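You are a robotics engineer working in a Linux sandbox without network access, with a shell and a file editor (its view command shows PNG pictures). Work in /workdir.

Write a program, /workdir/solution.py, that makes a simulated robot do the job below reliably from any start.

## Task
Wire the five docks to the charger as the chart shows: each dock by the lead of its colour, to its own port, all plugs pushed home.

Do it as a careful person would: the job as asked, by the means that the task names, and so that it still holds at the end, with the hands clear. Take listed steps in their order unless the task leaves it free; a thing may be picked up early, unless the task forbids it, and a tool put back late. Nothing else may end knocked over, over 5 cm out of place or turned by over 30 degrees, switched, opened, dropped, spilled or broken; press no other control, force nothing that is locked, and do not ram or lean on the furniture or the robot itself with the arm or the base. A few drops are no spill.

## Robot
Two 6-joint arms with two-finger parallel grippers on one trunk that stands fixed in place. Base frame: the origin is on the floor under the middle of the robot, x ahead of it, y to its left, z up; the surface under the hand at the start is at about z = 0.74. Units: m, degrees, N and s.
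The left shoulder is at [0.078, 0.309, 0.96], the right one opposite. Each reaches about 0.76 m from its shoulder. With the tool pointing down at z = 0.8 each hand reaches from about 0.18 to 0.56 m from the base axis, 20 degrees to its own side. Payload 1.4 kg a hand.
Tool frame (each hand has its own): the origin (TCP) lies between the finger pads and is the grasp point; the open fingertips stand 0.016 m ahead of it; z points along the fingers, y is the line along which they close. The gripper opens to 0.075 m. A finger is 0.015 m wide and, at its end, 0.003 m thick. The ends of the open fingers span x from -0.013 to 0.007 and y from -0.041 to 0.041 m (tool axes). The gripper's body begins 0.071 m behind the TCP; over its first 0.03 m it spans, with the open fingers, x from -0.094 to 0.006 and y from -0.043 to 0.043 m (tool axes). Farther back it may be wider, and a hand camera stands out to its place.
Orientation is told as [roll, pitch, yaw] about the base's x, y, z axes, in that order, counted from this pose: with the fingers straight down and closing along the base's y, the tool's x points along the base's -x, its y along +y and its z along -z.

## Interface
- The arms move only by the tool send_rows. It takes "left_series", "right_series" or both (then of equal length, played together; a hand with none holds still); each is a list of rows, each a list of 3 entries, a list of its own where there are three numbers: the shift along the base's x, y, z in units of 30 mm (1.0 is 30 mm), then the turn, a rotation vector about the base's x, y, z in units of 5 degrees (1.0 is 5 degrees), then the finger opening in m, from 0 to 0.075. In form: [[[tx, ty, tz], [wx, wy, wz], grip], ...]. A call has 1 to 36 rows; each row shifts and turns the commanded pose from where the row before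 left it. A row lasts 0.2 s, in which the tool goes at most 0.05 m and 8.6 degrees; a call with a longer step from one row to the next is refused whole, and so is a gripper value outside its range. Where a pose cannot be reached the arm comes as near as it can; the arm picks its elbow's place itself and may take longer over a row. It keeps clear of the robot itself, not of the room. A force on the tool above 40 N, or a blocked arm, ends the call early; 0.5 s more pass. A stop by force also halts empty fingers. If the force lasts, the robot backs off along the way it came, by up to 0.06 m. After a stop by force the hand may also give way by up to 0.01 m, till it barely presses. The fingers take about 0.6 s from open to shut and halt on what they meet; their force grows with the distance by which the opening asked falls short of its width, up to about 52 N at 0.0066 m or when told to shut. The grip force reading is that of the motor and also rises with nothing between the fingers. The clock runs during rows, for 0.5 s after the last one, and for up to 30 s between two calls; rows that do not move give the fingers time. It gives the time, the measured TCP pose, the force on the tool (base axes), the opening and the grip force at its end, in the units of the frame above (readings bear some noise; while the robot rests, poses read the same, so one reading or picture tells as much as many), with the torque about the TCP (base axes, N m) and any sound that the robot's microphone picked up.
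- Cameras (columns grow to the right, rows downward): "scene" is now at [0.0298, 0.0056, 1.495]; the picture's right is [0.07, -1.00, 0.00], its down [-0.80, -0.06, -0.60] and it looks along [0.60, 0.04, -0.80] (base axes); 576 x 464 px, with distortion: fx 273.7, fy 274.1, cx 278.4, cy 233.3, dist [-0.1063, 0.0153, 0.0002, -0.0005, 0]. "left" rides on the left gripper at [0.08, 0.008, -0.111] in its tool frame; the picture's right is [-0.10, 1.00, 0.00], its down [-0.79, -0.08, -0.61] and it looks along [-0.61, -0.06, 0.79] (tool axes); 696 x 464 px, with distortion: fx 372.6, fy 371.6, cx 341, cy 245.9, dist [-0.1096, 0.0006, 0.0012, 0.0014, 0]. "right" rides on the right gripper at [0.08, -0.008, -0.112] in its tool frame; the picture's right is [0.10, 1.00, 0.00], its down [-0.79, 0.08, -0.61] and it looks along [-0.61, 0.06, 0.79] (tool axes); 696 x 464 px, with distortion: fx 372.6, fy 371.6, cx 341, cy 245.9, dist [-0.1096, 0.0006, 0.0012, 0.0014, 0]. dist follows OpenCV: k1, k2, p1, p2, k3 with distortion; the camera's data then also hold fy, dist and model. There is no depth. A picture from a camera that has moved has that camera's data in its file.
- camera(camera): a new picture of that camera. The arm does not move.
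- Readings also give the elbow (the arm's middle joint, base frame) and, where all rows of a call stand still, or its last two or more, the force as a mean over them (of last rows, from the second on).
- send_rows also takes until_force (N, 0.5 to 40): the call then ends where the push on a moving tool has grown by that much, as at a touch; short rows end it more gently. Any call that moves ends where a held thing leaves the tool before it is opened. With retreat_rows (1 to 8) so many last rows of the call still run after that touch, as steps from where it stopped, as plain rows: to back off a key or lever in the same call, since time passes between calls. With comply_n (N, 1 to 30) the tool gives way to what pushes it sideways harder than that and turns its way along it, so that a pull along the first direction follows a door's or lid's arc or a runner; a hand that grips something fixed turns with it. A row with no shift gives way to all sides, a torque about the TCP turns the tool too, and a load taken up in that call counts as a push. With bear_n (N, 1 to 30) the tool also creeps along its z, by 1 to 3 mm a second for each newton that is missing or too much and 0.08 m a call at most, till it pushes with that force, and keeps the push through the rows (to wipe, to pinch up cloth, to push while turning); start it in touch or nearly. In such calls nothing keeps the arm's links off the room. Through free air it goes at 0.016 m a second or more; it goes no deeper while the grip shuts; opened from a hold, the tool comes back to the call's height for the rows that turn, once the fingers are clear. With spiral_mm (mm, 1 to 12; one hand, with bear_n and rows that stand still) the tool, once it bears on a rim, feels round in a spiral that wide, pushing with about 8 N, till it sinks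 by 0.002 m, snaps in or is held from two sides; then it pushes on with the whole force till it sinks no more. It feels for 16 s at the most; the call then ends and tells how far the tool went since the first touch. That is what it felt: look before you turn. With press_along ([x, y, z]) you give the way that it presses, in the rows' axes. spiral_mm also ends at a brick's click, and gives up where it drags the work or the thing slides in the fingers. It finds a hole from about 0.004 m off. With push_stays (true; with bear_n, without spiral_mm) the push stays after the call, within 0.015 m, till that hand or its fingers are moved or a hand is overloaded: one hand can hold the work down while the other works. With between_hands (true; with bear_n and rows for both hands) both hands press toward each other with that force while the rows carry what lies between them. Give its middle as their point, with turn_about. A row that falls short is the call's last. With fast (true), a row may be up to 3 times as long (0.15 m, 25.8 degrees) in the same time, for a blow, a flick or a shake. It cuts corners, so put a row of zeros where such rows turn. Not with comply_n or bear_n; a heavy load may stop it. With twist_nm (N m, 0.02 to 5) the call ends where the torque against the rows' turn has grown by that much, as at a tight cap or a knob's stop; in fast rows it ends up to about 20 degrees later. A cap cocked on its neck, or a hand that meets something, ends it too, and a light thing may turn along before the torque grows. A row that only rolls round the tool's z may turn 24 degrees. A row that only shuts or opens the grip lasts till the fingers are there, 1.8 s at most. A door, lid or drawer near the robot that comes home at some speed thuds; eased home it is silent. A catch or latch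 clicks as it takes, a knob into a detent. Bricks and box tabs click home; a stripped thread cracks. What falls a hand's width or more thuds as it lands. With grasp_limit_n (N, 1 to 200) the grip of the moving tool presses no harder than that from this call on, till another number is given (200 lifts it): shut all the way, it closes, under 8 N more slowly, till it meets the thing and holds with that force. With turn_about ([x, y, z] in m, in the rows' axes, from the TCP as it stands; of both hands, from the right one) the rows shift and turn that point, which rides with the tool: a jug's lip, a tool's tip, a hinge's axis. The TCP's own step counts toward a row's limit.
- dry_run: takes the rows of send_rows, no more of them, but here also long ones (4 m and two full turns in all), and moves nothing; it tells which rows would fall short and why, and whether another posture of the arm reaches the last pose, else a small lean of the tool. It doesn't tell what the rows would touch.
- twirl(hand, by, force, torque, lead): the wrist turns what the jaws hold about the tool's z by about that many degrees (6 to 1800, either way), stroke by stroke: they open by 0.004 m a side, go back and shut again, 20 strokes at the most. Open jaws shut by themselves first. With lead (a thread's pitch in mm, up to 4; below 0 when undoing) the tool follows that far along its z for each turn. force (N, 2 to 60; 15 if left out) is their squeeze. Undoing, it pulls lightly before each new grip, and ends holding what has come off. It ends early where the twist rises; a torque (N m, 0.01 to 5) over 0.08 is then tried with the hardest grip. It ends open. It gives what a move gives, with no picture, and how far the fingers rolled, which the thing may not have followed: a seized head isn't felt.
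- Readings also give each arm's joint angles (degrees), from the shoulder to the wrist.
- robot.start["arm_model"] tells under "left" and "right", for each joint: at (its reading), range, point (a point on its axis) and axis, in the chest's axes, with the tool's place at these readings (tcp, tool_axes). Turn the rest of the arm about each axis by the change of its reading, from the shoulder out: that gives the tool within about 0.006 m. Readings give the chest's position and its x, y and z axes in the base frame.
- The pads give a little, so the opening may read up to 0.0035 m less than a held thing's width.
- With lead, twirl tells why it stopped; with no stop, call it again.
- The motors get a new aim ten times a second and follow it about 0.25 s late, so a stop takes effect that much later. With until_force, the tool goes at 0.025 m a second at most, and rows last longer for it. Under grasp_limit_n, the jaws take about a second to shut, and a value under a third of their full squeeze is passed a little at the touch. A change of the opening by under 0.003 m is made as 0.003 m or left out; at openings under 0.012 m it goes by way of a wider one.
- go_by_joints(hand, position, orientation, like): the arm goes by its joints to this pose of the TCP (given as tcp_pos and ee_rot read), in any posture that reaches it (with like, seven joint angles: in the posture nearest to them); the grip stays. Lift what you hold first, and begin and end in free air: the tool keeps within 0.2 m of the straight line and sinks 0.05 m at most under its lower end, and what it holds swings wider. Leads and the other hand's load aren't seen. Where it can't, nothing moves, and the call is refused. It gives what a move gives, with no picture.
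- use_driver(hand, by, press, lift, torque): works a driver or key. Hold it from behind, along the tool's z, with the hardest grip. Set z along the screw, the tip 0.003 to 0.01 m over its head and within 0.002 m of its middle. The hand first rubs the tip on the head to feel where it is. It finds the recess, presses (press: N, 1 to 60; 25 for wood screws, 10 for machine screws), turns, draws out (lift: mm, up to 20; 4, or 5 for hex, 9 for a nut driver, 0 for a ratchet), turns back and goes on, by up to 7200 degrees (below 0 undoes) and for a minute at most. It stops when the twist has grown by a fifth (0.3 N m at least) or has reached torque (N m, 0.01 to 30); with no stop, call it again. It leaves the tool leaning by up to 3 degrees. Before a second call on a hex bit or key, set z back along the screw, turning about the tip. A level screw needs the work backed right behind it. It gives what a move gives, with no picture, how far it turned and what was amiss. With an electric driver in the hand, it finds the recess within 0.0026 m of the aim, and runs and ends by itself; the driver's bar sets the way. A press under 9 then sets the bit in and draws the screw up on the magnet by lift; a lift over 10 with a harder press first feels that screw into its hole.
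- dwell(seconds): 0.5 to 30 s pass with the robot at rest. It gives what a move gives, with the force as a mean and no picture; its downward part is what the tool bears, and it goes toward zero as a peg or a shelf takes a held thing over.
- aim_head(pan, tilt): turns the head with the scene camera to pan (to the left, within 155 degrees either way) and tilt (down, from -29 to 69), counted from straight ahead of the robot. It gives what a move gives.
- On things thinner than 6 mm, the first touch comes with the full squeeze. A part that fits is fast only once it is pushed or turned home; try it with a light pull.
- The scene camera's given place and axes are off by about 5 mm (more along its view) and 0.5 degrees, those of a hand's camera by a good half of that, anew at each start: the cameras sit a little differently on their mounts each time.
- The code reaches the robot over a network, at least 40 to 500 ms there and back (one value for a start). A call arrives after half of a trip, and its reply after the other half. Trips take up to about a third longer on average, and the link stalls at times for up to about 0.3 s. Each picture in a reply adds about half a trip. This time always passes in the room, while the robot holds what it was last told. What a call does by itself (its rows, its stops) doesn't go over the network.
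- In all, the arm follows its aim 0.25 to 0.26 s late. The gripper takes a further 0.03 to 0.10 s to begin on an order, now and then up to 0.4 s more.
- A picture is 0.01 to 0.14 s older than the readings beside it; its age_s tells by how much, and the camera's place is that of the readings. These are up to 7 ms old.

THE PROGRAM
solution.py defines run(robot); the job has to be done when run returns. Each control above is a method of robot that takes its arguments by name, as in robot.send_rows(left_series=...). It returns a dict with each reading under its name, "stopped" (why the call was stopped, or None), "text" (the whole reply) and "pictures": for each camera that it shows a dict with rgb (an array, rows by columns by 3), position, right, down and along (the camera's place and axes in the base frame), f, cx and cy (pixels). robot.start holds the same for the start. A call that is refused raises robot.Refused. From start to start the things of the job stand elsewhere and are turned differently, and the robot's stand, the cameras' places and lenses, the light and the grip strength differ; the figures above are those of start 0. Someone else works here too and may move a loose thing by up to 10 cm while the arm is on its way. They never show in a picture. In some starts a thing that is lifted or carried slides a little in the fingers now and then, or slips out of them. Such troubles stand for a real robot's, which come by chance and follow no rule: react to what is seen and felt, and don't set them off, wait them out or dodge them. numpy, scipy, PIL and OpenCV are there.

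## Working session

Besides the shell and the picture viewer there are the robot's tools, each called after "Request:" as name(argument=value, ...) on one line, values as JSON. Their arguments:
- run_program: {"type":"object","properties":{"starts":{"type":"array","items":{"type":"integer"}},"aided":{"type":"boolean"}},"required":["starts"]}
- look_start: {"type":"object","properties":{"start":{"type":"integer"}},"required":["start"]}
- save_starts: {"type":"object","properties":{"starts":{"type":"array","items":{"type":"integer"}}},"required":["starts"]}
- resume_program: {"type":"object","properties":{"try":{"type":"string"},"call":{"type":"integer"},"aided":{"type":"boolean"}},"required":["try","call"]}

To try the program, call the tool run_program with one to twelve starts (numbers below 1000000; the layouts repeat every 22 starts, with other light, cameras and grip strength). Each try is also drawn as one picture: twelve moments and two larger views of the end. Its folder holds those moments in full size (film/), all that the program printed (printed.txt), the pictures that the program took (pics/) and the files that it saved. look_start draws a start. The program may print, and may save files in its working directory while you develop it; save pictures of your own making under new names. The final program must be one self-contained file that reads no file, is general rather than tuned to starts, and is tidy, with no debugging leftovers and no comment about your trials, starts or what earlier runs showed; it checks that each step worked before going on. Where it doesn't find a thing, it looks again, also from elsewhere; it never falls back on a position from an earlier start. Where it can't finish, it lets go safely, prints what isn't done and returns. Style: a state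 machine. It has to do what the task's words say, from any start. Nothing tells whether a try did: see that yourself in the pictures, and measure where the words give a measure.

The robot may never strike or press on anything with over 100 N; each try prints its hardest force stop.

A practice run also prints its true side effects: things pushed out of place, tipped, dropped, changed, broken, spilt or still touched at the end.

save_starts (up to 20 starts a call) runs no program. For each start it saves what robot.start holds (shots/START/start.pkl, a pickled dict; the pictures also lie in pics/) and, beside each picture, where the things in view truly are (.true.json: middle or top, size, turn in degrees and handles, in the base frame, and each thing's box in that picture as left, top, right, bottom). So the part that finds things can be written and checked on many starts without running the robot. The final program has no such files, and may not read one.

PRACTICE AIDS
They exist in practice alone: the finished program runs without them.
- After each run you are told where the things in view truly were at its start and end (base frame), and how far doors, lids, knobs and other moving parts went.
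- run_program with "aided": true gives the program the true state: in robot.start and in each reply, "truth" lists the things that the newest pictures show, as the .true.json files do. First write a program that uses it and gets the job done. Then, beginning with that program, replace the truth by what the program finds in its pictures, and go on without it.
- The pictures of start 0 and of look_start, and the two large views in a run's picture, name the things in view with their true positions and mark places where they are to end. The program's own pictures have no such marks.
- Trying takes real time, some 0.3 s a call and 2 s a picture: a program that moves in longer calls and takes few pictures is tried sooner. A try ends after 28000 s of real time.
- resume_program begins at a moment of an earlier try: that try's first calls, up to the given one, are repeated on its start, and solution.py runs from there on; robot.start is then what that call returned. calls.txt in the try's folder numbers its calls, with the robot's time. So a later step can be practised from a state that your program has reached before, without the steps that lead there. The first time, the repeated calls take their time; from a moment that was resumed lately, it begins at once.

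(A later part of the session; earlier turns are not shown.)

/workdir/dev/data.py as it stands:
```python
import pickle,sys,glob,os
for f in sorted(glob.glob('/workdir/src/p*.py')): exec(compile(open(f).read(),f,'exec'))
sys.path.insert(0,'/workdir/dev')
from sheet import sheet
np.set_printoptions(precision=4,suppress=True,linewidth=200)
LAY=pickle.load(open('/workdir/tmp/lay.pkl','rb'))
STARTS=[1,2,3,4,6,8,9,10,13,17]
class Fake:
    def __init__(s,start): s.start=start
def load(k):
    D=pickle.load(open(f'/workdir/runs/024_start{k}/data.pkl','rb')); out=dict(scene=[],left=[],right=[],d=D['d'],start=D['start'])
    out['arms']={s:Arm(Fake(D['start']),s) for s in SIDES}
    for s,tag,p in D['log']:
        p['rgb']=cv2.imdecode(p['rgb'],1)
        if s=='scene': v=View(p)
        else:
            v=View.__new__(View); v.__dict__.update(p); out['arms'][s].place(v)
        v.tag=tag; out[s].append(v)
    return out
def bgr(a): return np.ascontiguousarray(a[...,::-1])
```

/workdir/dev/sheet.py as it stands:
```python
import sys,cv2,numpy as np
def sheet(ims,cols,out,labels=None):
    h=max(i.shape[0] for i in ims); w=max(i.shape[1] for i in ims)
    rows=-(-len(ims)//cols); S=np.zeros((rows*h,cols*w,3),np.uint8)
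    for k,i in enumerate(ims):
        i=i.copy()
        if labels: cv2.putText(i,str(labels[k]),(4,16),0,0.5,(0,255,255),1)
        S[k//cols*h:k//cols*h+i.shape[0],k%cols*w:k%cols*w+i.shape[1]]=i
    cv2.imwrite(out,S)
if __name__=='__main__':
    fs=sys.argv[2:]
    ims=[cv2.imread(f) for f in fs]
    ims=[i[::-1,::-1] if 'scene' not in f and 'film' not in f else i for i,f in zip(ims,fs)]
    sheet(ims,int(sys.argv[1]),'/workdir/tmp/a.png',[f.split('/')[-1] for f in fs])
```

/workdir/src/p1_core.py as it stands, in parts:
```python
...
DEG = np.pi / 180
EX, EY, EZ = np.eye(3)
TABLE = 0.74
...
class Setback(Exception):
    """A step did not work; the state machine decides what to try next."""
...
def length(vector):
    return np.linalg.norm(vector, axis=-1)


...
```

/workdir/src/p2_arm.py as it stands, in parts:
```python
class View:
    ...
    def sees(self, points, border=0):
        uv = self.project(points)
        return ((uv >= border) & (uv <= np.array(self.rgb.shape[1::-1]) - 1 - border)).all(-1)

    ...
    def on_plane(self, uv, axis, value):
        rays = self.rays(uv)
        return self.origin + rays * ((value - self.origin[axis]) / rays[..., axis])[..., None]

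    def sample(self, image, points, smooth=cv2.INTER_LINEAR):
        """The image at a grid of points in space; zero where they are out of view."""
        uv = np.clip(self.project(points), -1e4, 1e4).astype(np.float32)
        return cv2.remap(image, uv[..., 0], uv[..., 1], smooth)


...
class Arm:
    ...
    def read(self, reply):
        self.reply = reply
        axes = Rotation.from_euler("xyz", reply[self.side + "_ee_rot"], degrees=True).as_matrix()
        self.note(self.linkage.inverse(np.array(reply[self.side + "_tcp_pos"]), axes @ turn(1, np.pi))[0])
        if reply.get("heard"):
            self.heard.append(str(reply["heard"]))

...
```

View /workdir/tmp/a.png

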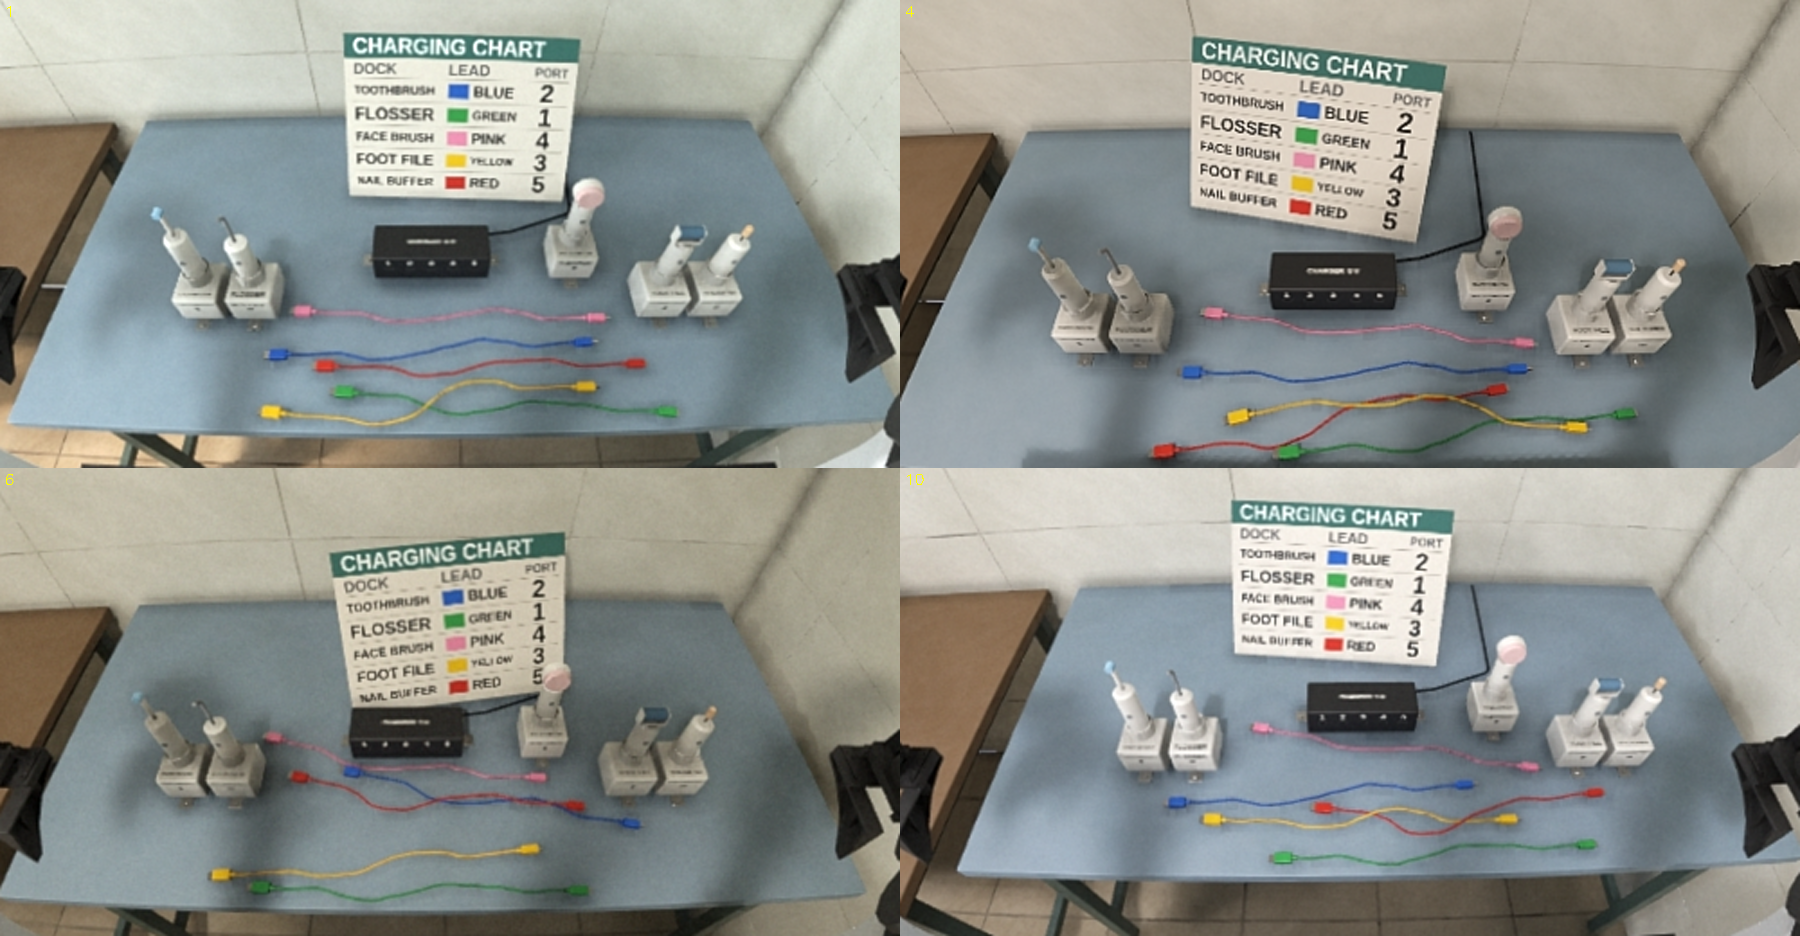

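View /workdir/tmp/b.png

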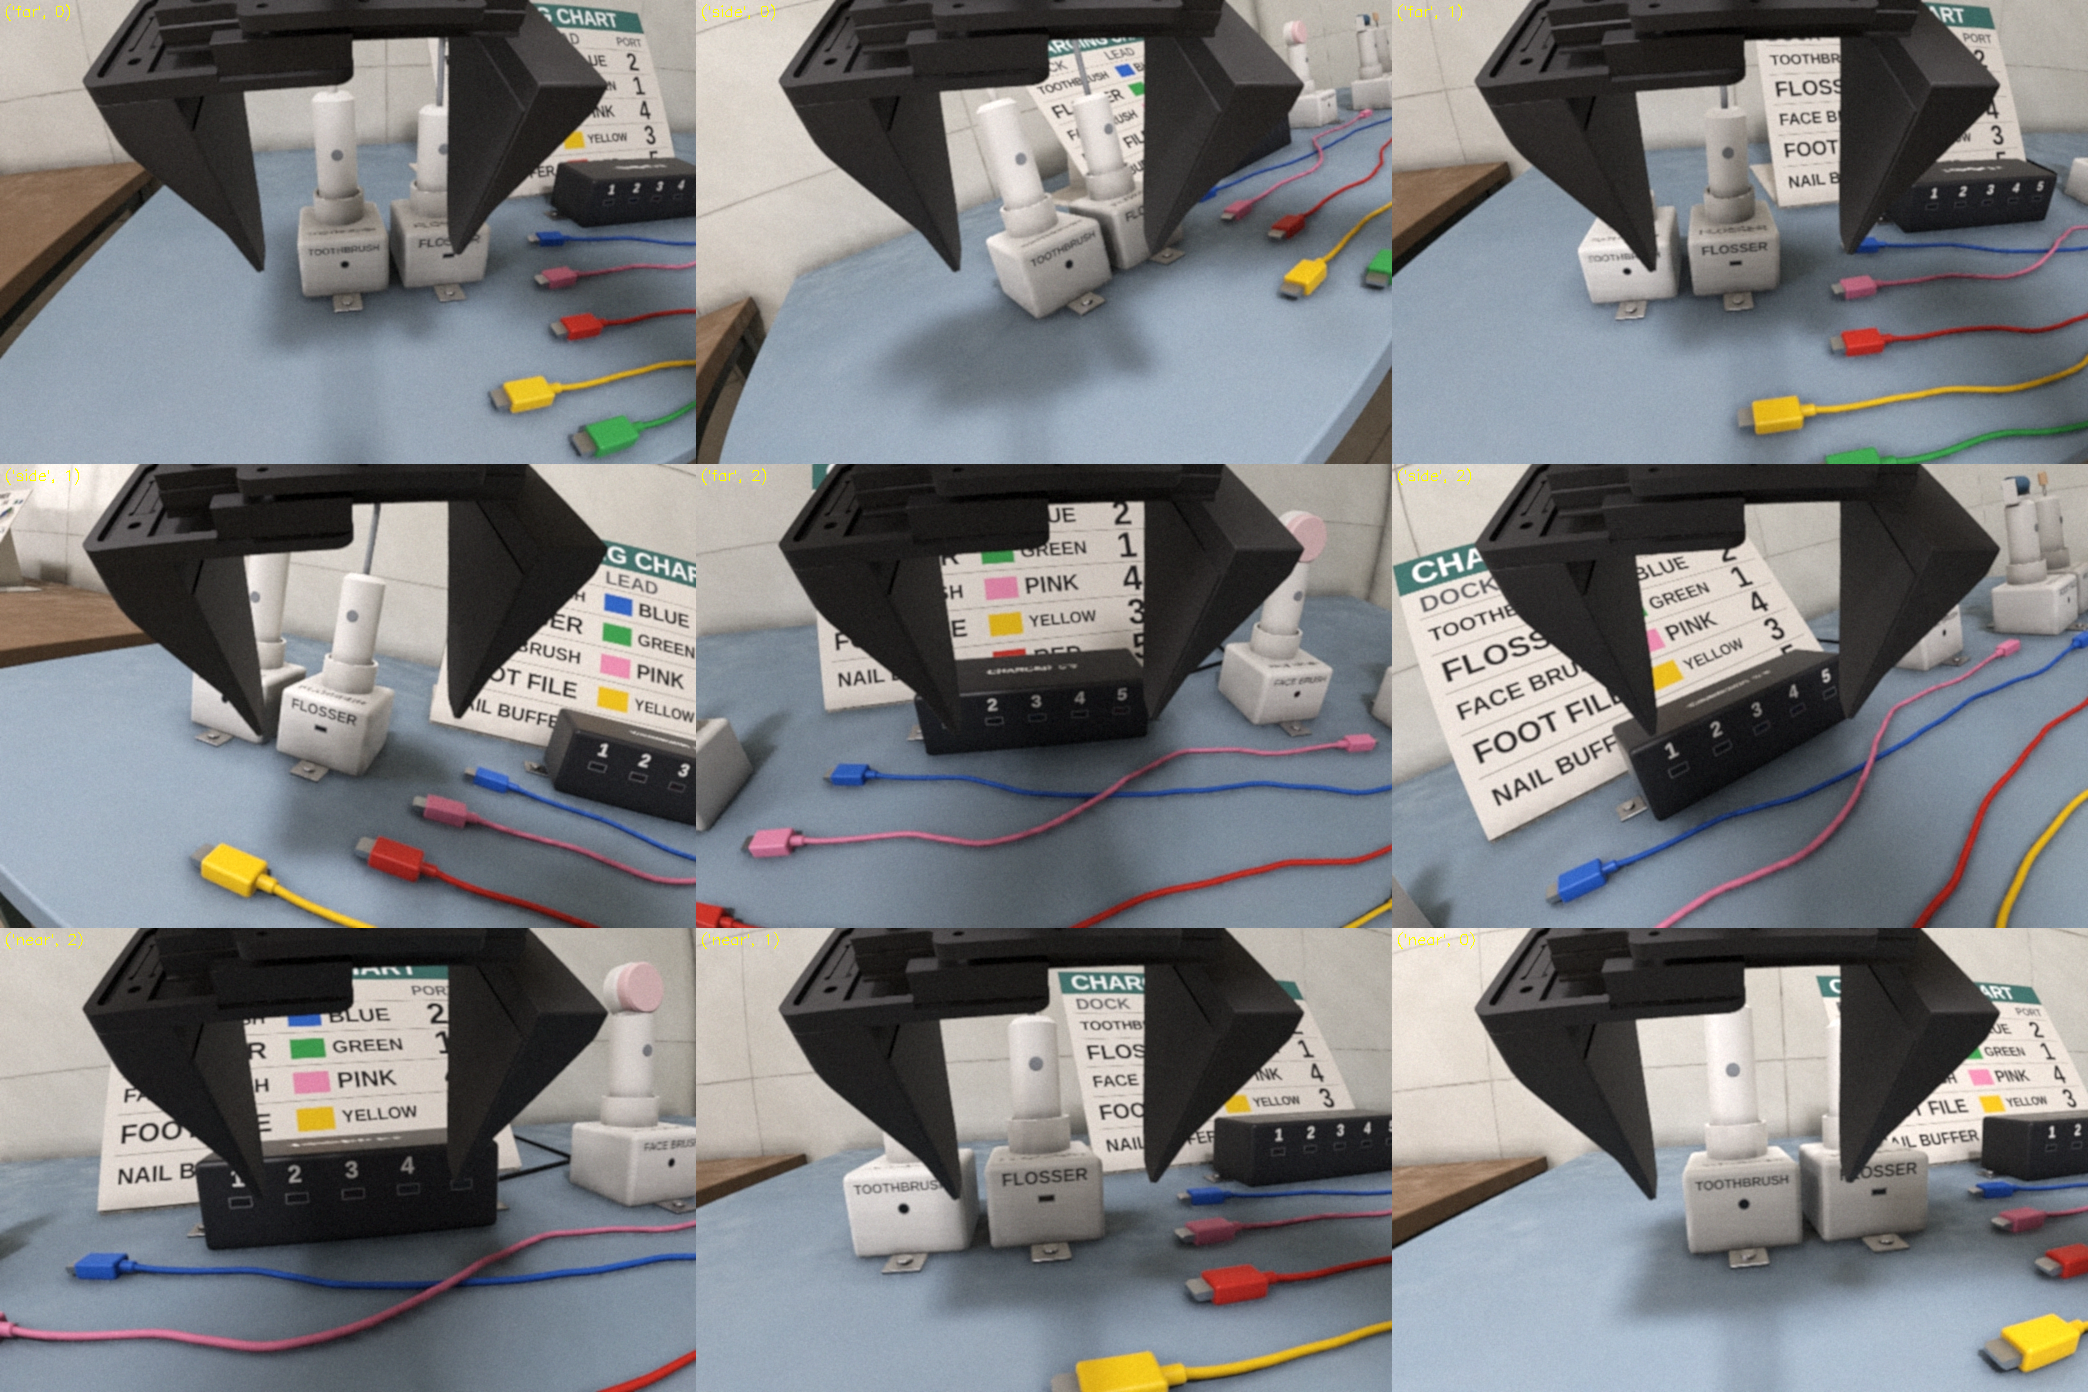

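```bash
cd /workdir && ls runs | tr '\n' ' '; echo; ls runs/018_start0/pics | tr '\n' ' '; echo; head -c 5000 runs/018_start0/say.txt
```

```text
003_start18 004_start0 005_start0 005_start5 006_start0 007_start0 008_start0 009_start0 010_start0 011_start0 012_start0 013_start0 014_start0 015_start0 015_start11 016_start0 016_start11 017_start0 018_start0 019_start0 020_start0 021_start0 022_start0 023_start1 023_start3 024_start1 024_start10 024_start13 024_start17 024_start2 024_start3 024_start4 024_start6 024_start8 024_start9 025_start9 026_start9 
000_left.json 000_left.png 000_right.json 000_right.png 000_scene.json 000_scene.png 004_scene.json 004_scene.png 006_right.json 006_right.png 009_right.json 009_right.png 011_right.json 011_right.png 014_right.json 014_right.png 018_right.json 018_right.png 020_right.json 020_right.png 023_right.json 023_right.png 025_right.json 025_right.png 027_right.json 027_right.png 030_right.json 030_right.png 032_right.json 032_right.png 034_right.json 034_right.png 038_right.json 038_right.png 040_right.json 040_right.png 044_scene.json 044_scene.png 046_right.json 046_right.png 049_right.json 049_right.png 051_right.json 051_right.png 054_right.json 054_right.png 058_right.json 058_right.png 061_right.json 061_right.png 063_right.json 063_right.png 065_right.json 065_right.png 068_right.json 068_right.png 070_right.json 070_right.png 073_right.json 073_right.png 075_right.json 075_right.png 079_right.json 079_right.png 081_right.json 081_right.png 
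go left #1 [0.25 0.5  1.  ] err [-0.6 -1.  -0.4] [-0.3  0.3  0.1] F [-3.6, -4.8, -3.7] w 0.075
go right #2 [ 0.4 -0.1  0.9] err [-0.6  0.3 -1.7] [ 0.   0.1 -0. ] F [-0.3, -0.7, 2.8] w 0.075
   truth green flat plug [0.519, 0.048, 0.746] -17.0 87
go right #4 [0.5167 0.0403 0.8045] err [ 0.7 -1.4  2.3] [-0.2 -0.  -0.1] F [-8.9, -6.8, 1.4] w 0.0332
go right #6 [0.5167 0.0403 0.7545] err [-0.2  0.7  0.8] [-0.  0.  0.] F [1.6, -0.1, 3.1] w 0.0332
   truth green flat plug [0.518, 0.05, 0.746] -16.0 88
go right #10 [0.5167 0.0403 0.7945] err [ 0.3  0.3 -1.8] [ 0.  -0.2  0.2] F [0.1, 0.6, -3.9] w 0.016
   truth green flat plug [0.518, 0.05, 0.783] -16.0 88
go right #12 [ 0.47  -0.005  0.8  ] err [-0.8 -1.5 -1.7] [-0.3  0.3 -0. ] F [-5.5, -6.7, 0.9] w 0.016
go right #13 [ 0.505  -0.005   0.7855] err [2.  1.3 0.9] [ 0.2 -0.3  0.1] F [-6.7, -5.0, 1.6] w 0.016
   truth green flat plug [0.515, -0.004, 0.776] -89.0 89
off [ 0.0076 -0.0006 -0.0102]
near right #15 [ 0.5294 -0.0044  0.7837] err [-2.3 -0.9 -2.1] [-0.1  0.3  0.2] F [-8.0, -5.9, 1.7] w 0.016
   truth green flat plug [0.536, -0.005, 0.772] -89.0 88
PECK right #17 [ 0.5334 -0.0044  0.7837] err [ 2.6 -1.4  1. ] [-0.5  0.2  0.1] F [-12.6, -6.4, 1.7] w 0.016
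   truth green flat plug [0.543, -0.005, 0.775] -89.0 88
PUSH 6 right #19 [ 0.5334 -0.0044  0.7837] err [ 5.  -2.9  1.7] [-0.6  0.1 -0.2] F [-17.9, -9.0, 3.0] w 0.016
   truth green flat plug [0.545, -0.005, 0.775] -89.0 88
PUSH 9 right #21 [ 0.5334 -0.0044  0.7837] err [ 7.2 -3.5  2. ] [-0.5 -0.3 -0.3] F [-14.5, -5.1, 3.9] w 0.016
   truth green flat plug [0.546, -0.005, 0.775] -90.0 89
PUSH 12 right #23 [ 0.5334 -0.0044  0.7837] err [ 8.2 -4.   2.7] [-0.5 -0.4 -0.4] F [-20.2, -8.9, 2.8] w 0.016
   truth green flat plug [0.546, -0.005, 0.775] -90.0 89
PUSH 15 right #25 [ 0.5334 -0.0044  0.7837] err [ 9.6 -5.1  3. ] [-0.7 -0.7 -0.5] F [-19.7, -7.3, 2.9] w 0.016
   truth green flat plug [0.547, -0.005, 0.775] -90.0 89
HEARD snap
PUSH 18 right #27 [ 0.5334 -0.0044  0.7837] err [14.  -5.5  3.7] [-0.5 -1.6 -0.9] F [-25.5, -9.7, 0.6] w 0.016
   truth green flat plug [0.551, -0.005, 0.774] -90.0 89
relax right #29 [ 0.5334 -0.0044  0.7837] err [12.1 -4.6  1.6] [-0.4 -0.7 -1. ] F [-2.2, -0.9, -1.9] w 0.016
   truth green flat plug [0.551, -0.005, 0.774] -90.0 89
go right #32 [ 0.538 -0.01   0.827] err [ 1.9 -0.   3.1] [ 0.2 -0.4 -0.2] F [-0.7, 0.7, -4.3] w 0.028
   truth green flat plug [0.551, -0.005, 0.774] -90.0 89
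go right #34 [ 0.36 -0.3   0.88] err [-0.6 -0.  -2.3] [-0.   0.5  0.1] F [5.1, 3.6, 0.1] w 0.028
go right #35 [ 0.36 -0.3   0.88] err [-2.1 -1.5 -0.1] [-0.4  0.5  0.3] F [-5.3, -4.2, -1.0] w 0.028
   truth red small plug [0.377, -0.323, 0.745] 177.0 90
go right #37 [ 0.3774 -0.315   0.8045] err [0.3 0.4 0.4] [-0.2  0.3 -0.2] F [-5.4, -1.5, 2.1] w 0.028
go right #39 [ 0.3774 -0.315   0.7545] err [-1.2 -1.2  0.1] [-0.4  0.4 -0.2] F [0.2, 0.8, 4.2] w 0.028
   truth red small plug [0.372, -0.323, 0.746] 177.0 90
go right #43 [ 0.3774 -0.315   0.7945] err [ 0.2 -0.6  1.5] [-0.1 -0.2 -0. ] F [0.9, 0.7, -3.4] w 0.012
   truth red small plug [0.373, -0.322, 0.786] 177.0 89
go right #45 [ 0.38 -0.45  0.8 ] err [-1.2  2.4 -1.3] [ 0.4 -0.  -0.2] F [-2.7, 4.0, 1.8] w 0.012
go right #46 [ 0.4245 -0.48    0.7855] err [-1.4  1.1 -0.2] [ 0.2  0.2 -0. ] F [-3.5, 5.8, 2.6] w 0.012
   truth red small plug [0.428, -0.477, 0.778] -90.0 90
off [ 0.0043  0.0023 -0.0071]
near right #48 [ 0.4522 -0.4823  0.7806] err [-0.1  1.  -0.4] [0.1 0.  0.1] F [-4.7, 1.8, 2.5] w 0.012
   truth red small plug [0.456, -0.482, 0.773] -90.0 90
PECK right #50 [ 0.4562 -0.4823  0.7806] err [ 4.  -0.4  1.8] [ 0.2  0.  -0.3] F [-8.8, 2.4, 4.1] w 0.012
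   truth red small plug [0.463, -0.485, 0.775] -90.0 90
PUSH 6 right #52 [ 0.4562 -0.4823  0.7806] err [5.  0.2 2.3] [ 0.3  0.1 -0.1] F [-16.7, 4.3, 4.2] w 0.012
   truth red small plug [0.463, -0.485, 0.775] -90.0 90
PUSH 9 right #54 [ 0.4562 -0.4823  0.7806] err [5.7 0.7 2.6] [ 0.3  0.  -0.1] F [-12.4, 0.1, 5.3] w 0.012
   truth red small plug [0.463, -0.485, 0.775] -90.0 90
PUSH 12 right #56 [ 0.4562 -0.4823  0.7806] err [6.5 1.2 3. ] [ 0.3 -0.1 -0.1] F [-14.5, -1.2, 5.3] w 0.012
   truth red small plug [0.463, -0.485, 0.775] -90.0 90
PUSH 15 right #58 [ 0.4562 -0.4823  0.7806] err [7.3 1.2 3.6] [ 0.3 -0.3 -0. ] F [-17.6, 3.5, 6.8] w 0.012
   truth red small plug [0.463, -0.485, 0.775] -90.0 90
STOP stopped in row 4 (right hand): the arm was blocked; the commanded pose is now the measured one
PUSH 18 right #60 [ 0.4562 -0.4823  0.7806] err [5.3 1.4 1.8] [0.2 0.4 0. ] F [0.5, -2.0, -1.0] w 0.012
   truth red small plug [0.463, -0.485, 0.775] -90.0 90
relax right #62 [ 0.4562 -0.4823  0.7806] err [4.6 1.7 1.3] [0.3 0.5 0. ] F [0.1, -1.3, 0.2] w 0.012
   truth red small plug [0.459, -0.509, 0.745] -123.0 90
go right #65 [ 0.451  -0.4808  0.8217] err [2.4 4.  1.6] [ 0.4 -0.6  0.3] F [5.9, -2.6, -1.7] w 0.024
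   truth red small plug [0.459, -0.509, 0.745] -123.0 90
```

```bash
cd /workdir/runs/018_start0/pics && python3 /workdir/dev/sheet.py 3 006_right.png 009_right.png 014_right.png 018_right.png 030_right.png 040_right.png 049_right.png 051_right.png 054_right.png
```

```text
(no output)
```

View /workdir/tmp/a.png

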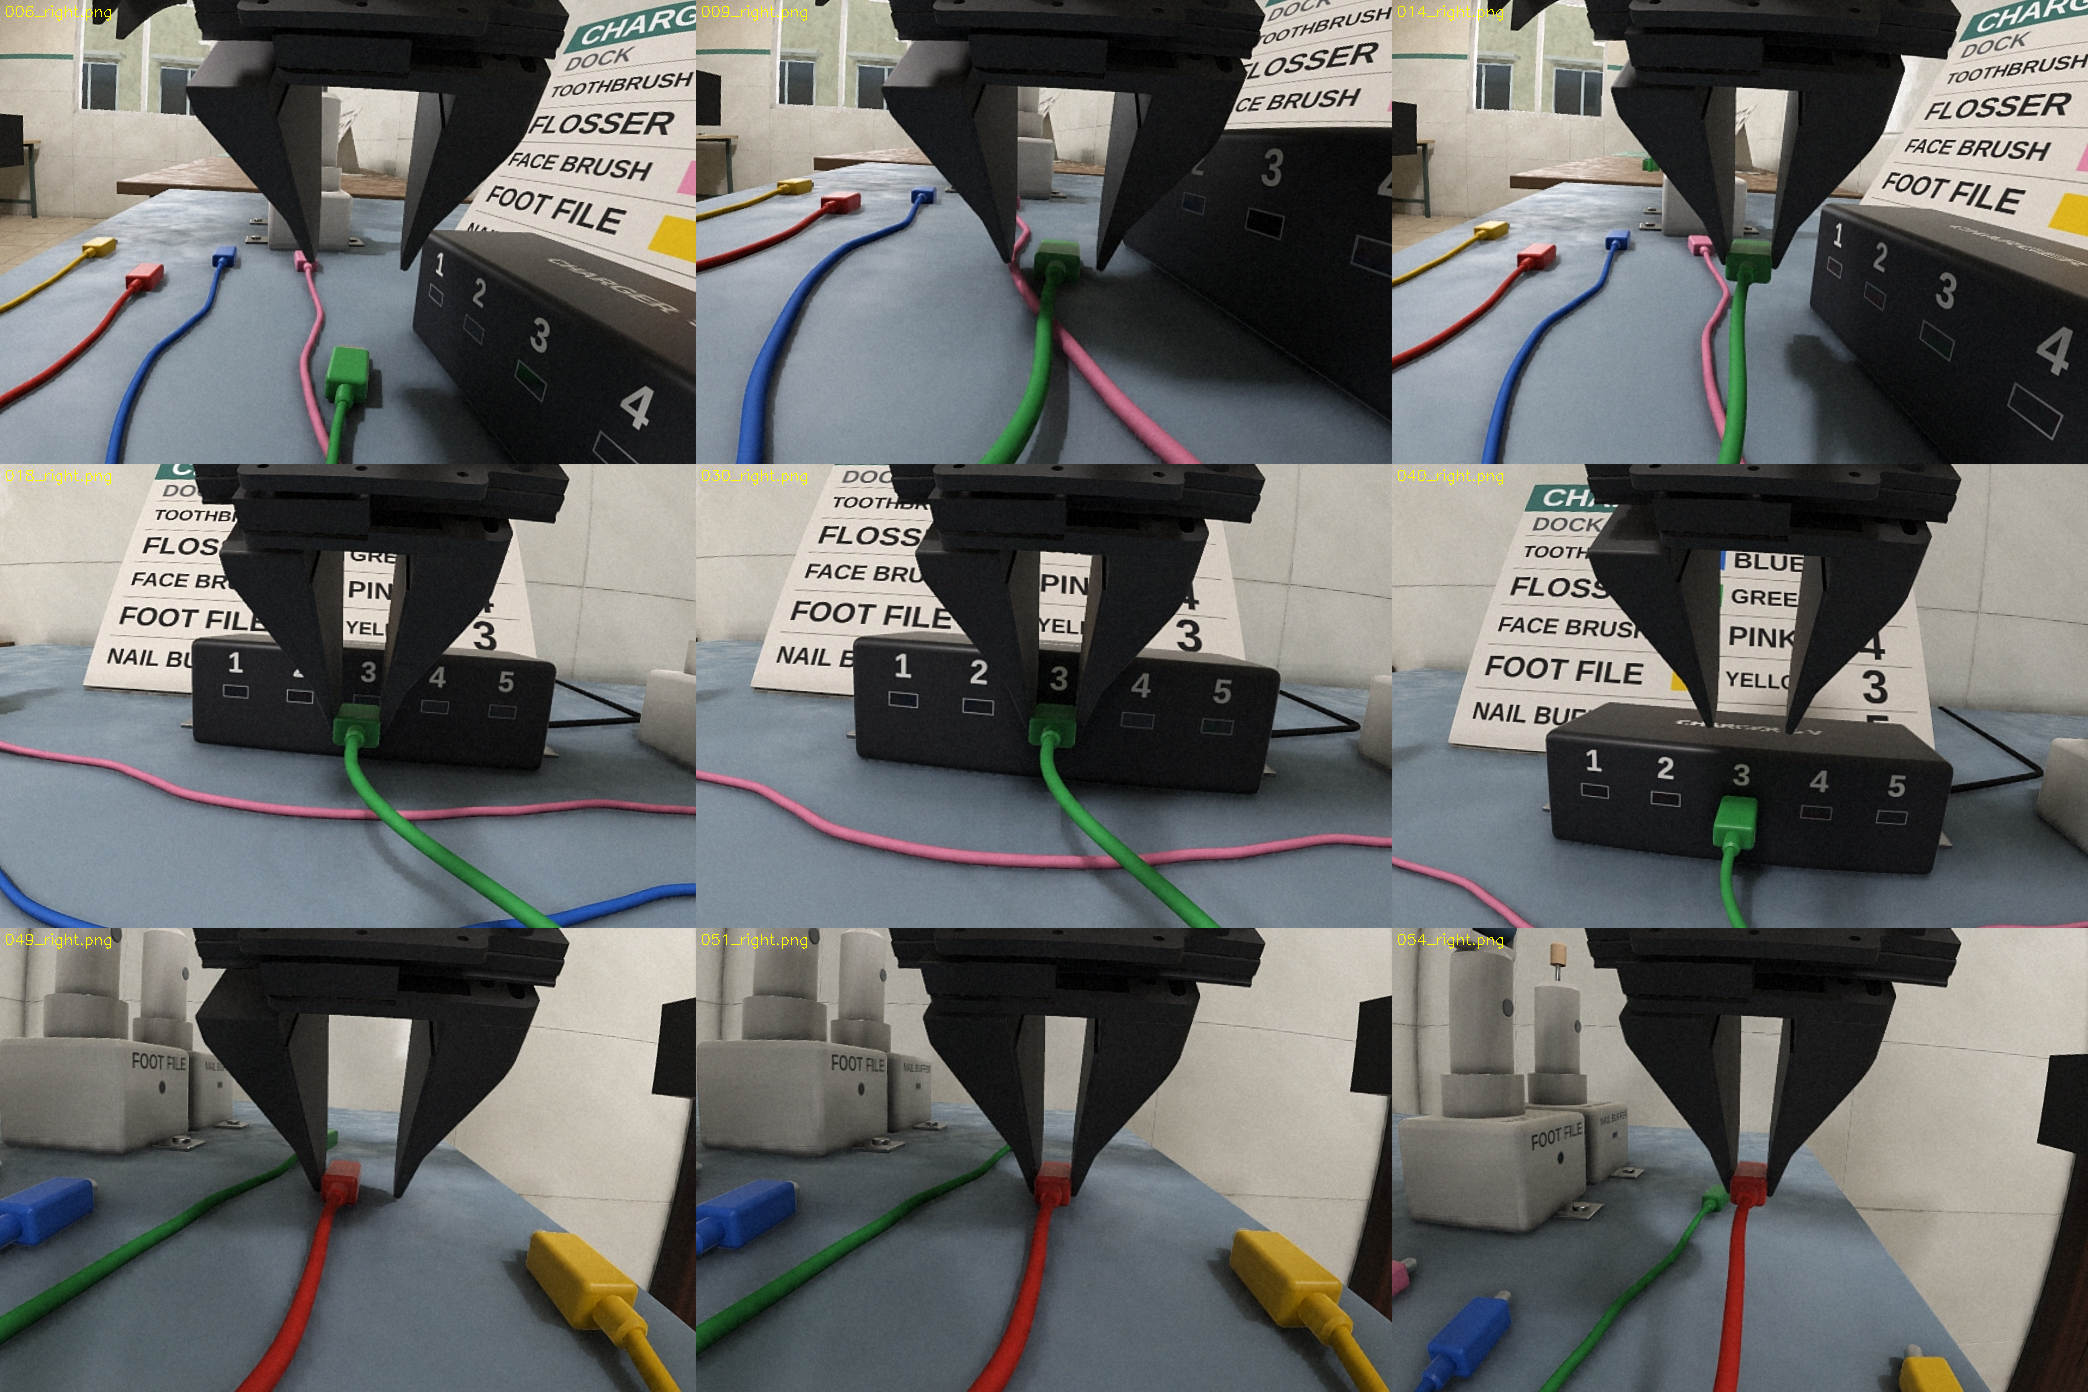

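```bash
cd /workdir && cat > src/p3_head.py <<'E'


# ----------------------------------------------------------------------------
# The things of the job, and what the head camera tells about them.
# ----------------------------------------------------------------------------

COUNT = 5
SOCKET_HEIGHT = TABLE + 0.034
DOCK = np.array([0.09, 0.074, 0.056])           # depth, width, height
CHARGER = np.array([0.09, 0.195, 0.06])
PORT_PITCH = 0.036
CHART_LEAN = 15 * DEG
PALETTE = {"red": (130, 36, 30), "pink": (120, 70, 88), "yellow": (158, 130, 25),
           "green": (40, 105, 52), "blue": (28, 55, 112)}
COLOURS = list(PALETTE)

CELL = 0.002
MAP = np.stack(np.meshgrid(np.arange(0.16, 0.8, CELL), np.arange(-0.75, 0.75, CELL), [0.0],
                           indexing="ij"), -1)[:, :, 0]


def blur(image, sigma):
    return cv2.GaussianBlur(image.astype(np.float32), (0, 0), sigma)


def disc(radius):
    return cv2.getStructuringElement(cv2.MORPH_ELLIPSE, (2 * radius + 1,) * 2)


def tint(rgb):
    """Colour without its brightness, as a point in the plane; grey is at the origin."""
    r, g, b = np.moveaxis(np.log(np.asarray(rgb, np.float32) + 6), -1, 0)
    return np.stack([(r - g) * 0.707, (r + g - 2 * b) * 0.408], -1)


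def peaks(score, floor, spacing, most):
    """Indices of the highest local maxima, each at least a spacing from the others."""
    score, found = score.copy(), []
    while len(found) < most and score.max() > floor:
        at = np.array(np.unravel_index(score.argmax(), score.shape))
        found.append(at)
        low, high = np.maximum(at - spacing, 0), at + spacing + 1
        score[low[0]:high[0], low[1]:high[1]] = -np.inf
    return found


def table_tint(view):
    middle = MAP[60:180:4, 250:500:4].reshape(-1, 3) + EZ * TABLE
    colours = view.sample(view.rgb, middle[view.sees(middle)][None])[0]
    return np.median(tint(colours), 0), np.median(colours.sum(1))


def window_mean(image, xs, ys):
    """Mean of a table map over a window given in metres from each cell."""
    (x0, x1), (y0, y1) = np.round(np.array([xs, ys]) / CELL).astype(int)
    mean = cv2.blur(image.astype(np.float32), (y1 - y0 + 1, x1 - x0 + 1), anchor=(0, 0))
    return np.roll(mean, (-x0, -y0), (0, 1))


def find_fixtures(view):
    """Middles of the front foot edges of the charger and the docks, and the docks' white."""
    ground, bright = table_tint(view)
    top = view.sample(view.rgb, MAP + EZ * TABLE)
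    hue, light = tint(blur(top, 1)) - ground, top.sum(-1) / bright
    plain = (length(hue) < 0.09) & (light > 0.4)
    dark = (light < 0.45) & (length(hue) < 0.45) & (light > 0)
    white = (hue[..., 1] > 0.08) & (length(hue - [0.08, 0.2]) < 0.2) & (light > 0.45)

    half = CHARGER[1] / 2
    score = (window_mean(dark, (0.002, 0.03), (-half, half))
             + window_mean(dark, (0.05, 0.08), (-half, half))
             - window_mean(dark, (-0.03, -0.002), (-half, half))
             - window_mean(dark, (0.002, 0.03), (half, half + 0.02)) / 2
             - window_mean(dark, (0.002, 0.03), (-half - 0.02, -half)) / 2)
    score[window_mean(plain, (-0.1, -0.02), (-half, half)) < 0.4] = 0
    found = peaks(score, 1.0, 1, 1)
    if not found:
        raise Setback("no charger in view")
    charger = MAP[tuple(found[0])] + EZ * TABLE

    half = DOCK[1] / 2
    score = (window_mean(white, (0.002, 0.02), (-half, half))
             + window_mean(white, (-0.018, -0.004), (-0.008, 0.008)) / 2
             - window_mean(white, (-0.02, -0.002), (0.016, half)) / 2
             - window_mean(white, (-0.02, -0.002), (-half, -0.016)) / 2
             - window_mean(white, (-0.06, -0.03), (-half, half)))
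    score[window_mean(plain, (-0.1, -0.03), (-half, half)) < 0.4] = 0
    score[MAP[..., 0] > charger[0] + CHARGER[0] / 2] = 0
    found = peaks(score, 0.6, np.array([40, 35]), COUNT)
    if len(found) < COUNT:
        raise Setback(f"only {len(found)} docks in view")
    docks = np.array(sorted((MAP[tuple(at)] + EZ * TABLE for at in found), key=lambda p: -p[1]))
    view.score = score
    return charger, docks, np.median([tint(top[i + 3:i + 25, j - 12:j + 13]) for i, j in found], (0, 1, 2))
E
cat > tmp/t1.py <<'E'
exec(open('/workdir/dev/data.py').read())
base=np.array([[.485,.38],[.485,.29],[.565,-.25],[.485,-.39],[.485,-.48]])
ims=[]
for k in STARTS:
    D=load(k)
    for v in D['scene'][:1]:
        try:
            c,dk,w=find_fixtures(v)
        except Setback as e: print(k,e); continue
        print(k,((c[:2]-D['d'][:2]-[.565,-.005])*1e3).round(),((dk[:,:2]-base-D['d'][:2])*1e3).round().tolist(),w,table_tint(v)[0]-w, [round(float(v.score[tuple(a)]),2) for a in peaks(v.score,0,np.array([40,35]),7)])
E
python3 tmp/t1.py
```

```text
1 [15.  3.] [[-257.0, 248.0], [-257.0, 266.0], [-61.0, -238.0], [-257.0, -212.0], [-257.0, -194.0]] [-0.0066  0.0605] [-0.0904 -0.1662] [1.5, 1.5, 1.5, 1.5, 1.49, 1.49, 1.49]
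2 [-5. -3.] [[-307.0, 102.0], [-307.0, 120.0], [-83.0, -148.0], [-3.0, -100.0], [-307.0, -258.0]] [0.0236 0.061 ] [-0.1016 -0.1885] [1.5, 1.5, 1.5, 1.5, 1.48, 1.47, 1.39]
3 [ 5. -3.] [[-257.0, 136.0], [-257.0, 154.0], [11.0, -6.0], [-257.0, -278.0], [-257.0, -260.0]] [-0.0697 -0.0166] [-0.098  -0.1882] [1.5, 1.5, 1.5, 1.5, 1.49, 1.48, 1.47]
4 [ 5. -1.] [[-207.0, 240.0], [-207.0, 258.0], [-73.0, -234.0], [-207.0, -252.0], [-207.0, -234.0]] [0.0207 0.052 ] [-0.0748 -0.1167] [1.5, 1.5, 1.5, 1.5, 1.49, 1.49, 1.48]
6 [-11.  -3.] [[-257.0, 156.0], [-257.0, 174.0], [-337.0, -340.0], [-257.0, -272.0], [-257.0, -254.0]] [0.0382 0.145 ] [-0.0997 -0.1957] [1.5, 1.5, 1.5, 1.5, 1.5, 1.5, 1.49]
8 [-1. 15.] [[-257.0, 118.0], [-257.0, 136.0], [-79.0, -128.0], [1.0, -78.0], [-257.0, -230.0]] [0.0161 0.0442] [-0.0994 -0.1838] [1.5, 1.5, 1.5, 1.48, 1.48, 1.47, 1.46]
9 [7. 1.] [[-207.0, 120.0], [13.0, 2.0], [-69.0, -142.0], [-207.0, -246.0], [-207.0, -228.0]] [-0.0058  0.0391] [-0.0783 -0.1212] [1.5, 1.5, 1.5, 1.5, 1.49, 1.49, 1.49]
10 [-1. -5.] [[-1.0, 0.0], [-1.0, -2.0], [-75.0, -242.0], [-307.0, -190.0], [-307.0, -172.0]] [0.0118 0.028 ] [-0.0839 -0.1299] [1.5, 1.5, 1.49, 1.49, 1.48, 1.48, 1.47]
13 [3. 5.] [[-257.0, 180.0], [7.0, -680.0], [-73.0, -232.0], [-257.0, -162.0], [-257.0, -144.0]] [0.0164 0.0889] [-0.0914 -0.1904] [1.5, 1.5, 1.5, 1.5, 1.49, 1.46, 1.41]
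17 [-1. 11.] [[-257.0, 152.0], [-257.0, 170.0], [3.0, 10.0], [-257.0, -254.0], [-257.0, -236.0]] [0.     0.0052] [-0.0944 -0.1723] [1.5, 1.5, 1.5, 1.5, 1.49, 1.47, 1.46]
```

```bash
cd /workdir && python3 - <<'E'
s=open('src/p3_head.py').read()
s=s.replace("return np.roll(mean, (-x0, -y0), (0, 1))","return ndimage.shift(mean, (-x0, -y0), order=0)")
open('src/p3_head.py','w').write(s)
E
python3 tmp/t1.py
```

```text
1 [15.  3.] [[17.0, 10.0], [17.0, 8.0], [21.0, -4.0], [19.0, -6.0], [19.0, -8.0]] [-0.013   0.0287] [-0.084  -0.1345] [1.49, 1.49, 1.49, 1.48, 1.43, 0.82, 0.76]
2 [-5. -3.] [[-9.0, -4.0], [-9.0, -4.0], [-3.0, -8.0], [-3.0, -8.0], [-3.0, -10.0]] [0.0119 0.018 ] [-0.0898 -0.1455] [1.5, 1.48, 1.47, 1.39, 1.38, 0.76, 0.74]
3 [ 5. -3.] [[7.0, -4.0], [7.0, -2.0], [11.0, -6.0], [9.0, -8.0], [9.0, -10.0]] [-0.0817 -0.0655] [-0.0861 -0.1392] [1.49, 1.48, 1.47, 1.43, 1.39, 0.63, 0.45]
4 [ 5. -1.] [[13.0, 0.0], [13.0, 0.0], [9.0, -4.0], [7.0, -4.0], [7.0, -4.0]] [0.0297 0.0718] [-0.0837 -0.1365] [1.49, 1.49, 1.48, 1.4, 1.39, 0.78, 0.61]
6 [-11.  -3.] [[-7.0, -2.0], [-7.0, -4.0], [-7.0, -4.0], [-7.0, -6.0], [-5.0, -8.0]] [0.024  0.0944] [-0.0855 -0.1451] [1.49, 1.48, 1.45, 1.43, 1.4, 0.89, 0.76]
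8 [-1. 15.] [[1.0, 12.0], [3.0, 12.0], [3.0, 12.0], [1.0, 12.0], [1.0, 12.0]] [0.0059 0.0052] [-0.0891 -0.1448] [1.48, 1.48, 1.47, 1.46, 1.39, 0.8, 0.8]
9 [7. 1.] [[13.0, 6.0], [13.0, 2.0], [13.0, -2.0], [11.0, -2.0], [11.0, -4.0]] [0.0041 0.0589] [-0.0882 -0.1409] [1.5, 1.49, 1.49, 1.49, 1.44, 0.53, 0.45]
10 [-1. -5.] [[-1.0, 0.0], [-1.0, -2.0], [3.0, -8.0], [5.0, -10.0], [5.0, -12.0]] [0.0105 0.0273] [-0.0826 -0.1293] [1.49, 1.49, 1.48, 1.48, 1.35, 0.95, 0.76]
13 [3. 5.] [[3.0, 12.0], [3.0, 10.0], [5.0, 2.0], [7.0, 0.0], [7.0, -2.0]] [0.0147 0.0499] [-0.0897 -0.1513] [1.5, 1.49, 1.46, 1.41, 1.4, 0.64, 0.55]
17 [-1. 11.] [[1.0, 14.0], [1.0, 12.0], [3.0, 10.0], [3.0, 8.0], [3.0, 6.0]] [-0.0122 -0.0326] [-0.0822 -0.1344] [1.49, 1.47, 1.46, 1.45, 1.3, 0.82, 0.76]
```

```bash
cd /workdir && python3 - <<'E'
s=open('src/p3_head.py').read()
s=s.replace("found = peaks(score, 0.6, np.array([40, 35]), COUNT)","found = peaks(score, 1.05, np.array([40, 35]), COUNT)").replace("    view.score = score\n","")
open('src/p3_head.py','w').write(s)
E
cat > tmp/t2.py <<'E'
exec(open('/workdir/dev/data.py').read())
print({c:tint(np.array(PALETTE[c])*1.5).round(2) for c in PALETTE})
for k in STARTS:
    D=load(k); v=D['scene'][0]
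    c,dk,w=find_fixtures(v)
    hue=tint(blur(v.rgb,0.6))-w
    m=(length(hue-[-0.45,-0.15])<0.25)
    n,lab,st,ce=cv2.connectedComponentsWithStats(m.astype(np.uint8))
    print(k,[(st[i].tolist(),np.median(hue[lab==i],0).round(2)) for i in range(1,n) if st[i,4]>60])
    m=cv2.erode((length(hue)>0.25).astype(np.uint8),np.ones((4,6)))
    n,lab,st,ce=cv2.connectedComponentsWithStats(m.astype(np.uint8))
    print('   ',[(st[i,[0,1,4]].tolist(),np.median(hue[lab==i],0).round(2).tolist()) for i in range(1,n) if 8<st[i,4]<100 and 200<st[i,0]<400 and 100<st[i,1]<230])
E
python3 tmp/t2.py | sed 's/array//g; s/, dtype=float32//g' | sed -E 's/([0-9]\.[0-9]{2})[0-9]+/\1/g'
```

```text
{'red': ([0.85, 0.63]), 'pink': ([0.36, 0.03]), 'yellow': ([0.13, 1.33]), 'green': ([-0.64,  0.17]), 'blue': ([-0.43, -0.8 ])}
1 [([281, 110, 36, 12, 99], ([-0.27, -0.13])), ([335, 112, 27, 12, 252], ([-0.35, -0.17])), ([226, 304, 47, 10, 111], ([-0.26, -0.06])), ([280, 312, 136, 10, 268], ([-0.25, -0.06]))]
    [([292, 139, 28], [-0.43, -0.80]), ([292, 153, 20], [-0.61, 0.15]), ([292, 166, 10], [0.34, 0.00]), ([290, 177, 29], [0.12, 1.27]), ([290, 190, 24], [0.85, 0.61])]
2 [([232, 107, 59, 17, 362], ([-0.35, -0.18])), ([217, 111, 13, 14, 79], ([-0.3 , -0.16])), ([158, 114, 34, 7, 71], ([-0.24, -0.13])), ([147, 118, 10, 13, 71], ([-0.31, -0.17])), ([159, 124, 43, 6, 77], ([-0.24, -0.13])), ([125, 308, 202, 14, 486], ([-0.25, -0.08]))]
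    [([218, 143, 37], [-0.46, -0.79]), ([221, 158, 25], [-0.61, 0.14]), ([224, 173, 10], [0.31, -0.00]), ([223, 185, 36], [0.11, 1.22]), ([225, 199, 29], [0.85, 0.58]), ([375, 207, 33], [-0.20, -0.28])]
3 [([173, 99, 145, 20, 1210], ([-0.33, -0.18])), ([179, 318, 212, 16, 577], ([-0.3 , -0.06]))]
    [([240, 134, 38], [-0.47, -0.81]), ([240, 148, 34], [-0.62, 0.15]), ([241, 164, 14], [0.33, -0.0]), ([239, 176, 48], [0.12, 1.29]), ([239, 190, 41], [0.86, 0.58])]
4 [([203, 111, 140, 29, 951], ([-0.28, -0.14])), ([420, 316, 29, 8, 84], ([-0.29, -0.04])), ([251, 324, 119, 23, 275], ([-0.27, -0.04]))]
    [([264, 149, 37], [-0.46, -0.79]), ([263, 163, 25], [-0.61, 0.15]), ([260, 190, 37], [0.10, 1.28]), ([259, 203, 30], [0.83, 0.61])]
6 [([334, 127, 19, 12, 200], ([-0.36, -0.18])), ([224, 137, 14, 13, 71], ([-0.29, -0.15])), ([180, 319, 187, 12, 384], ([-0.24, -0.08]))]
    [([338, 129, 93], [-0.36, -0.18]), ([289, 160, 27], [-0.44, -0.82]), ([290, 174, 15], [-0.61, 0.15]), ([291, 198, 26], [0.12, 1.28]), ([292, 210, 19], [0.87, 0.63])]
8 [([255, 119, 16, 12, 70], ([-0.28, -0.15])), ([294, 122, 27, 13, 267], ([-0.36, -0.19])), ([278, 295, 86, 9, 185], ([-0.25, -0.08])), ([221, 307, 50, 12, 97], ([-0.24, -0.08])), ([179, 318, 33, 14, 92], ([-0.27, -0.05]))]
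    [([251, 147, 28], [-0.44, -0.81]), ([251, 161, 18], [-0.62, 0.15]), ([249, 186, 29], [0.12, 1.26]), ([249, 198, 22], [0.87, 0.61]), ([364, 224, 24], [-0.20, -0.28])]
9 [([189, 91, 154, 43, 1042], ([-0.3 , -0.13])), ([135, 335, 172, 18, 450], ([-0.28, -0.05])), ([313, 344, 48, 20, 142], ([-0.29, -0.03]))]
    [([270, 138, 48], [-0.46, -0.83]), ([273, 154, 36], [-0.63, 0.18]), ([276, 170, 26], [0.37, 0.01]), ([277, 183, 48], [0.15, 1.37]), ([280, 198, 40], [0.92, 0.64])]
10 [([277, 111, 16, 11, 64], ([-0.26, -0.13])), ([317, 114, 30, 12, 230], ([-0.34, -0.17])), ([248, 296, 179, 15, 345], ([-0.24, -0.07]))]
    [([331, 116, 91], [-0.34, -0.18]), ([281, 138, 22], [-0.43, -0.75]), ([281, 151, 15], [-0.58, 0.14]), ([279, 175, 22], [0.10, 1.15]), ([279, 186, 20], [0.80, 0.56])]
13 [([173, 97, 172, 33, 1532], ([-0.32, -0.17])), ([182, 329, 237, 18, 728], ([-0.3 , -0.06]))]
    [([259, 141, 69], [-0.46, -0.82]), ([261, 159, 53], [-0.62, 0.15]), ([264, 176, 32], [0.34, -0.00]), ([264, 190, 67], [0.12, 1.33]), ([266, 206, 60], [0.86, 0.56])]
17 [([248, 126, 79, 15, 468], ([-0.31, -0.16])), ([194, 132, 9, 13, 71], ([-0.3 , -0.16])), ([205, 139, 32, 5, 71], ([-0.27, -0.14])), ([184, 308, 186, 13, 398], ([-0.26, -0.06]))]
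    [([259, 158, 29], [-0.44, -0.77]), ([260, 172, 18], [-0.60, 0.14]), ([262, 185, 10], [0.33, 0.00]), ([261, 196, 32], [0.12, 1.25]), ([263, 209, 24], [0.86, 0.60]), ([381, 223, 24], [-0.20, -0.28])]
```

```bash
cd /workdir && cat >> src/p3_head.py <<'E'


def blobs(mask, least):
    """Pixel lists (column, row) of the mask's parts, the largest first."""
    count, labels, stats, _ = cv2.connectedComponentsWithStats(mask.astype(np.uint8))
    order = sorted(range(1, count), key=lambda k: -stats[k, cv2.CC_STAT_AREA])
    return [np.argwhere(labels == k)[:, ::-1] for k in order if stats[k, cv2.CC_STAT_AREA] >= least]


def chart_boards(view, white):
    """Head-on pictures of what lies under each bar of the chart header's colour."""
    header = length(tint(blur(view.rgb, 0.6)) - white - HEADER_TINT) < 0.13
    header = cv2.morphologyEx(header.astype(np.uint8), cv2.MORPH_CLOSE, disc(4))
    for bar in blobs(cv2.morphologyEx(header, cv2.MORPH_OPEN, disc(2)), 400):
        corners = cv2.boxPoints(cv2.minAreaRect(bar))
        corners = corners[np.argsort(corners[:, 0])]
        left, right = view.on_plane(corners.reshape(2, 2, 2).mean(1), 2, TABLE + 0.25)
        across = right - left
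        down = np.cross(across, EZ) * np.sin(CHART_LEAN) - EZ * length(across) * np.cos(CHART_LEAN)
        s, t = np.meshgrid(np.linspace(-0.05, 1.05, 440), np.linspace(0, 1.1, 440))
        yield view.sample(view.rgb, left + s[..., None] * across + t[..., None] * down, cv2.INTER_CUBIC)
E
sed -i 's/^CHART_LEAN = 15 \* DEG/CHART_LEAN = 15 * DEG\nHEADER_TINT = np.array([-0.35, -0.17])/' src/p3_head.py
cat > tmp/t2.py <<'E'
exec(open('/workdir/dev/data.py').read())
ims=[];lab=[]
for k in STARTS:
    D=load(k); v=D['scene'][0]
    c,dk,w=find_fixtures(v)
    for b in chart_boards(v,w): ims.append(bgr(b)); lab.append(k)
sheet(ims,4,'/workdir/tmp/a.png',lab)
E
python3 tmp/t2.py
```

```text
(no output)
```

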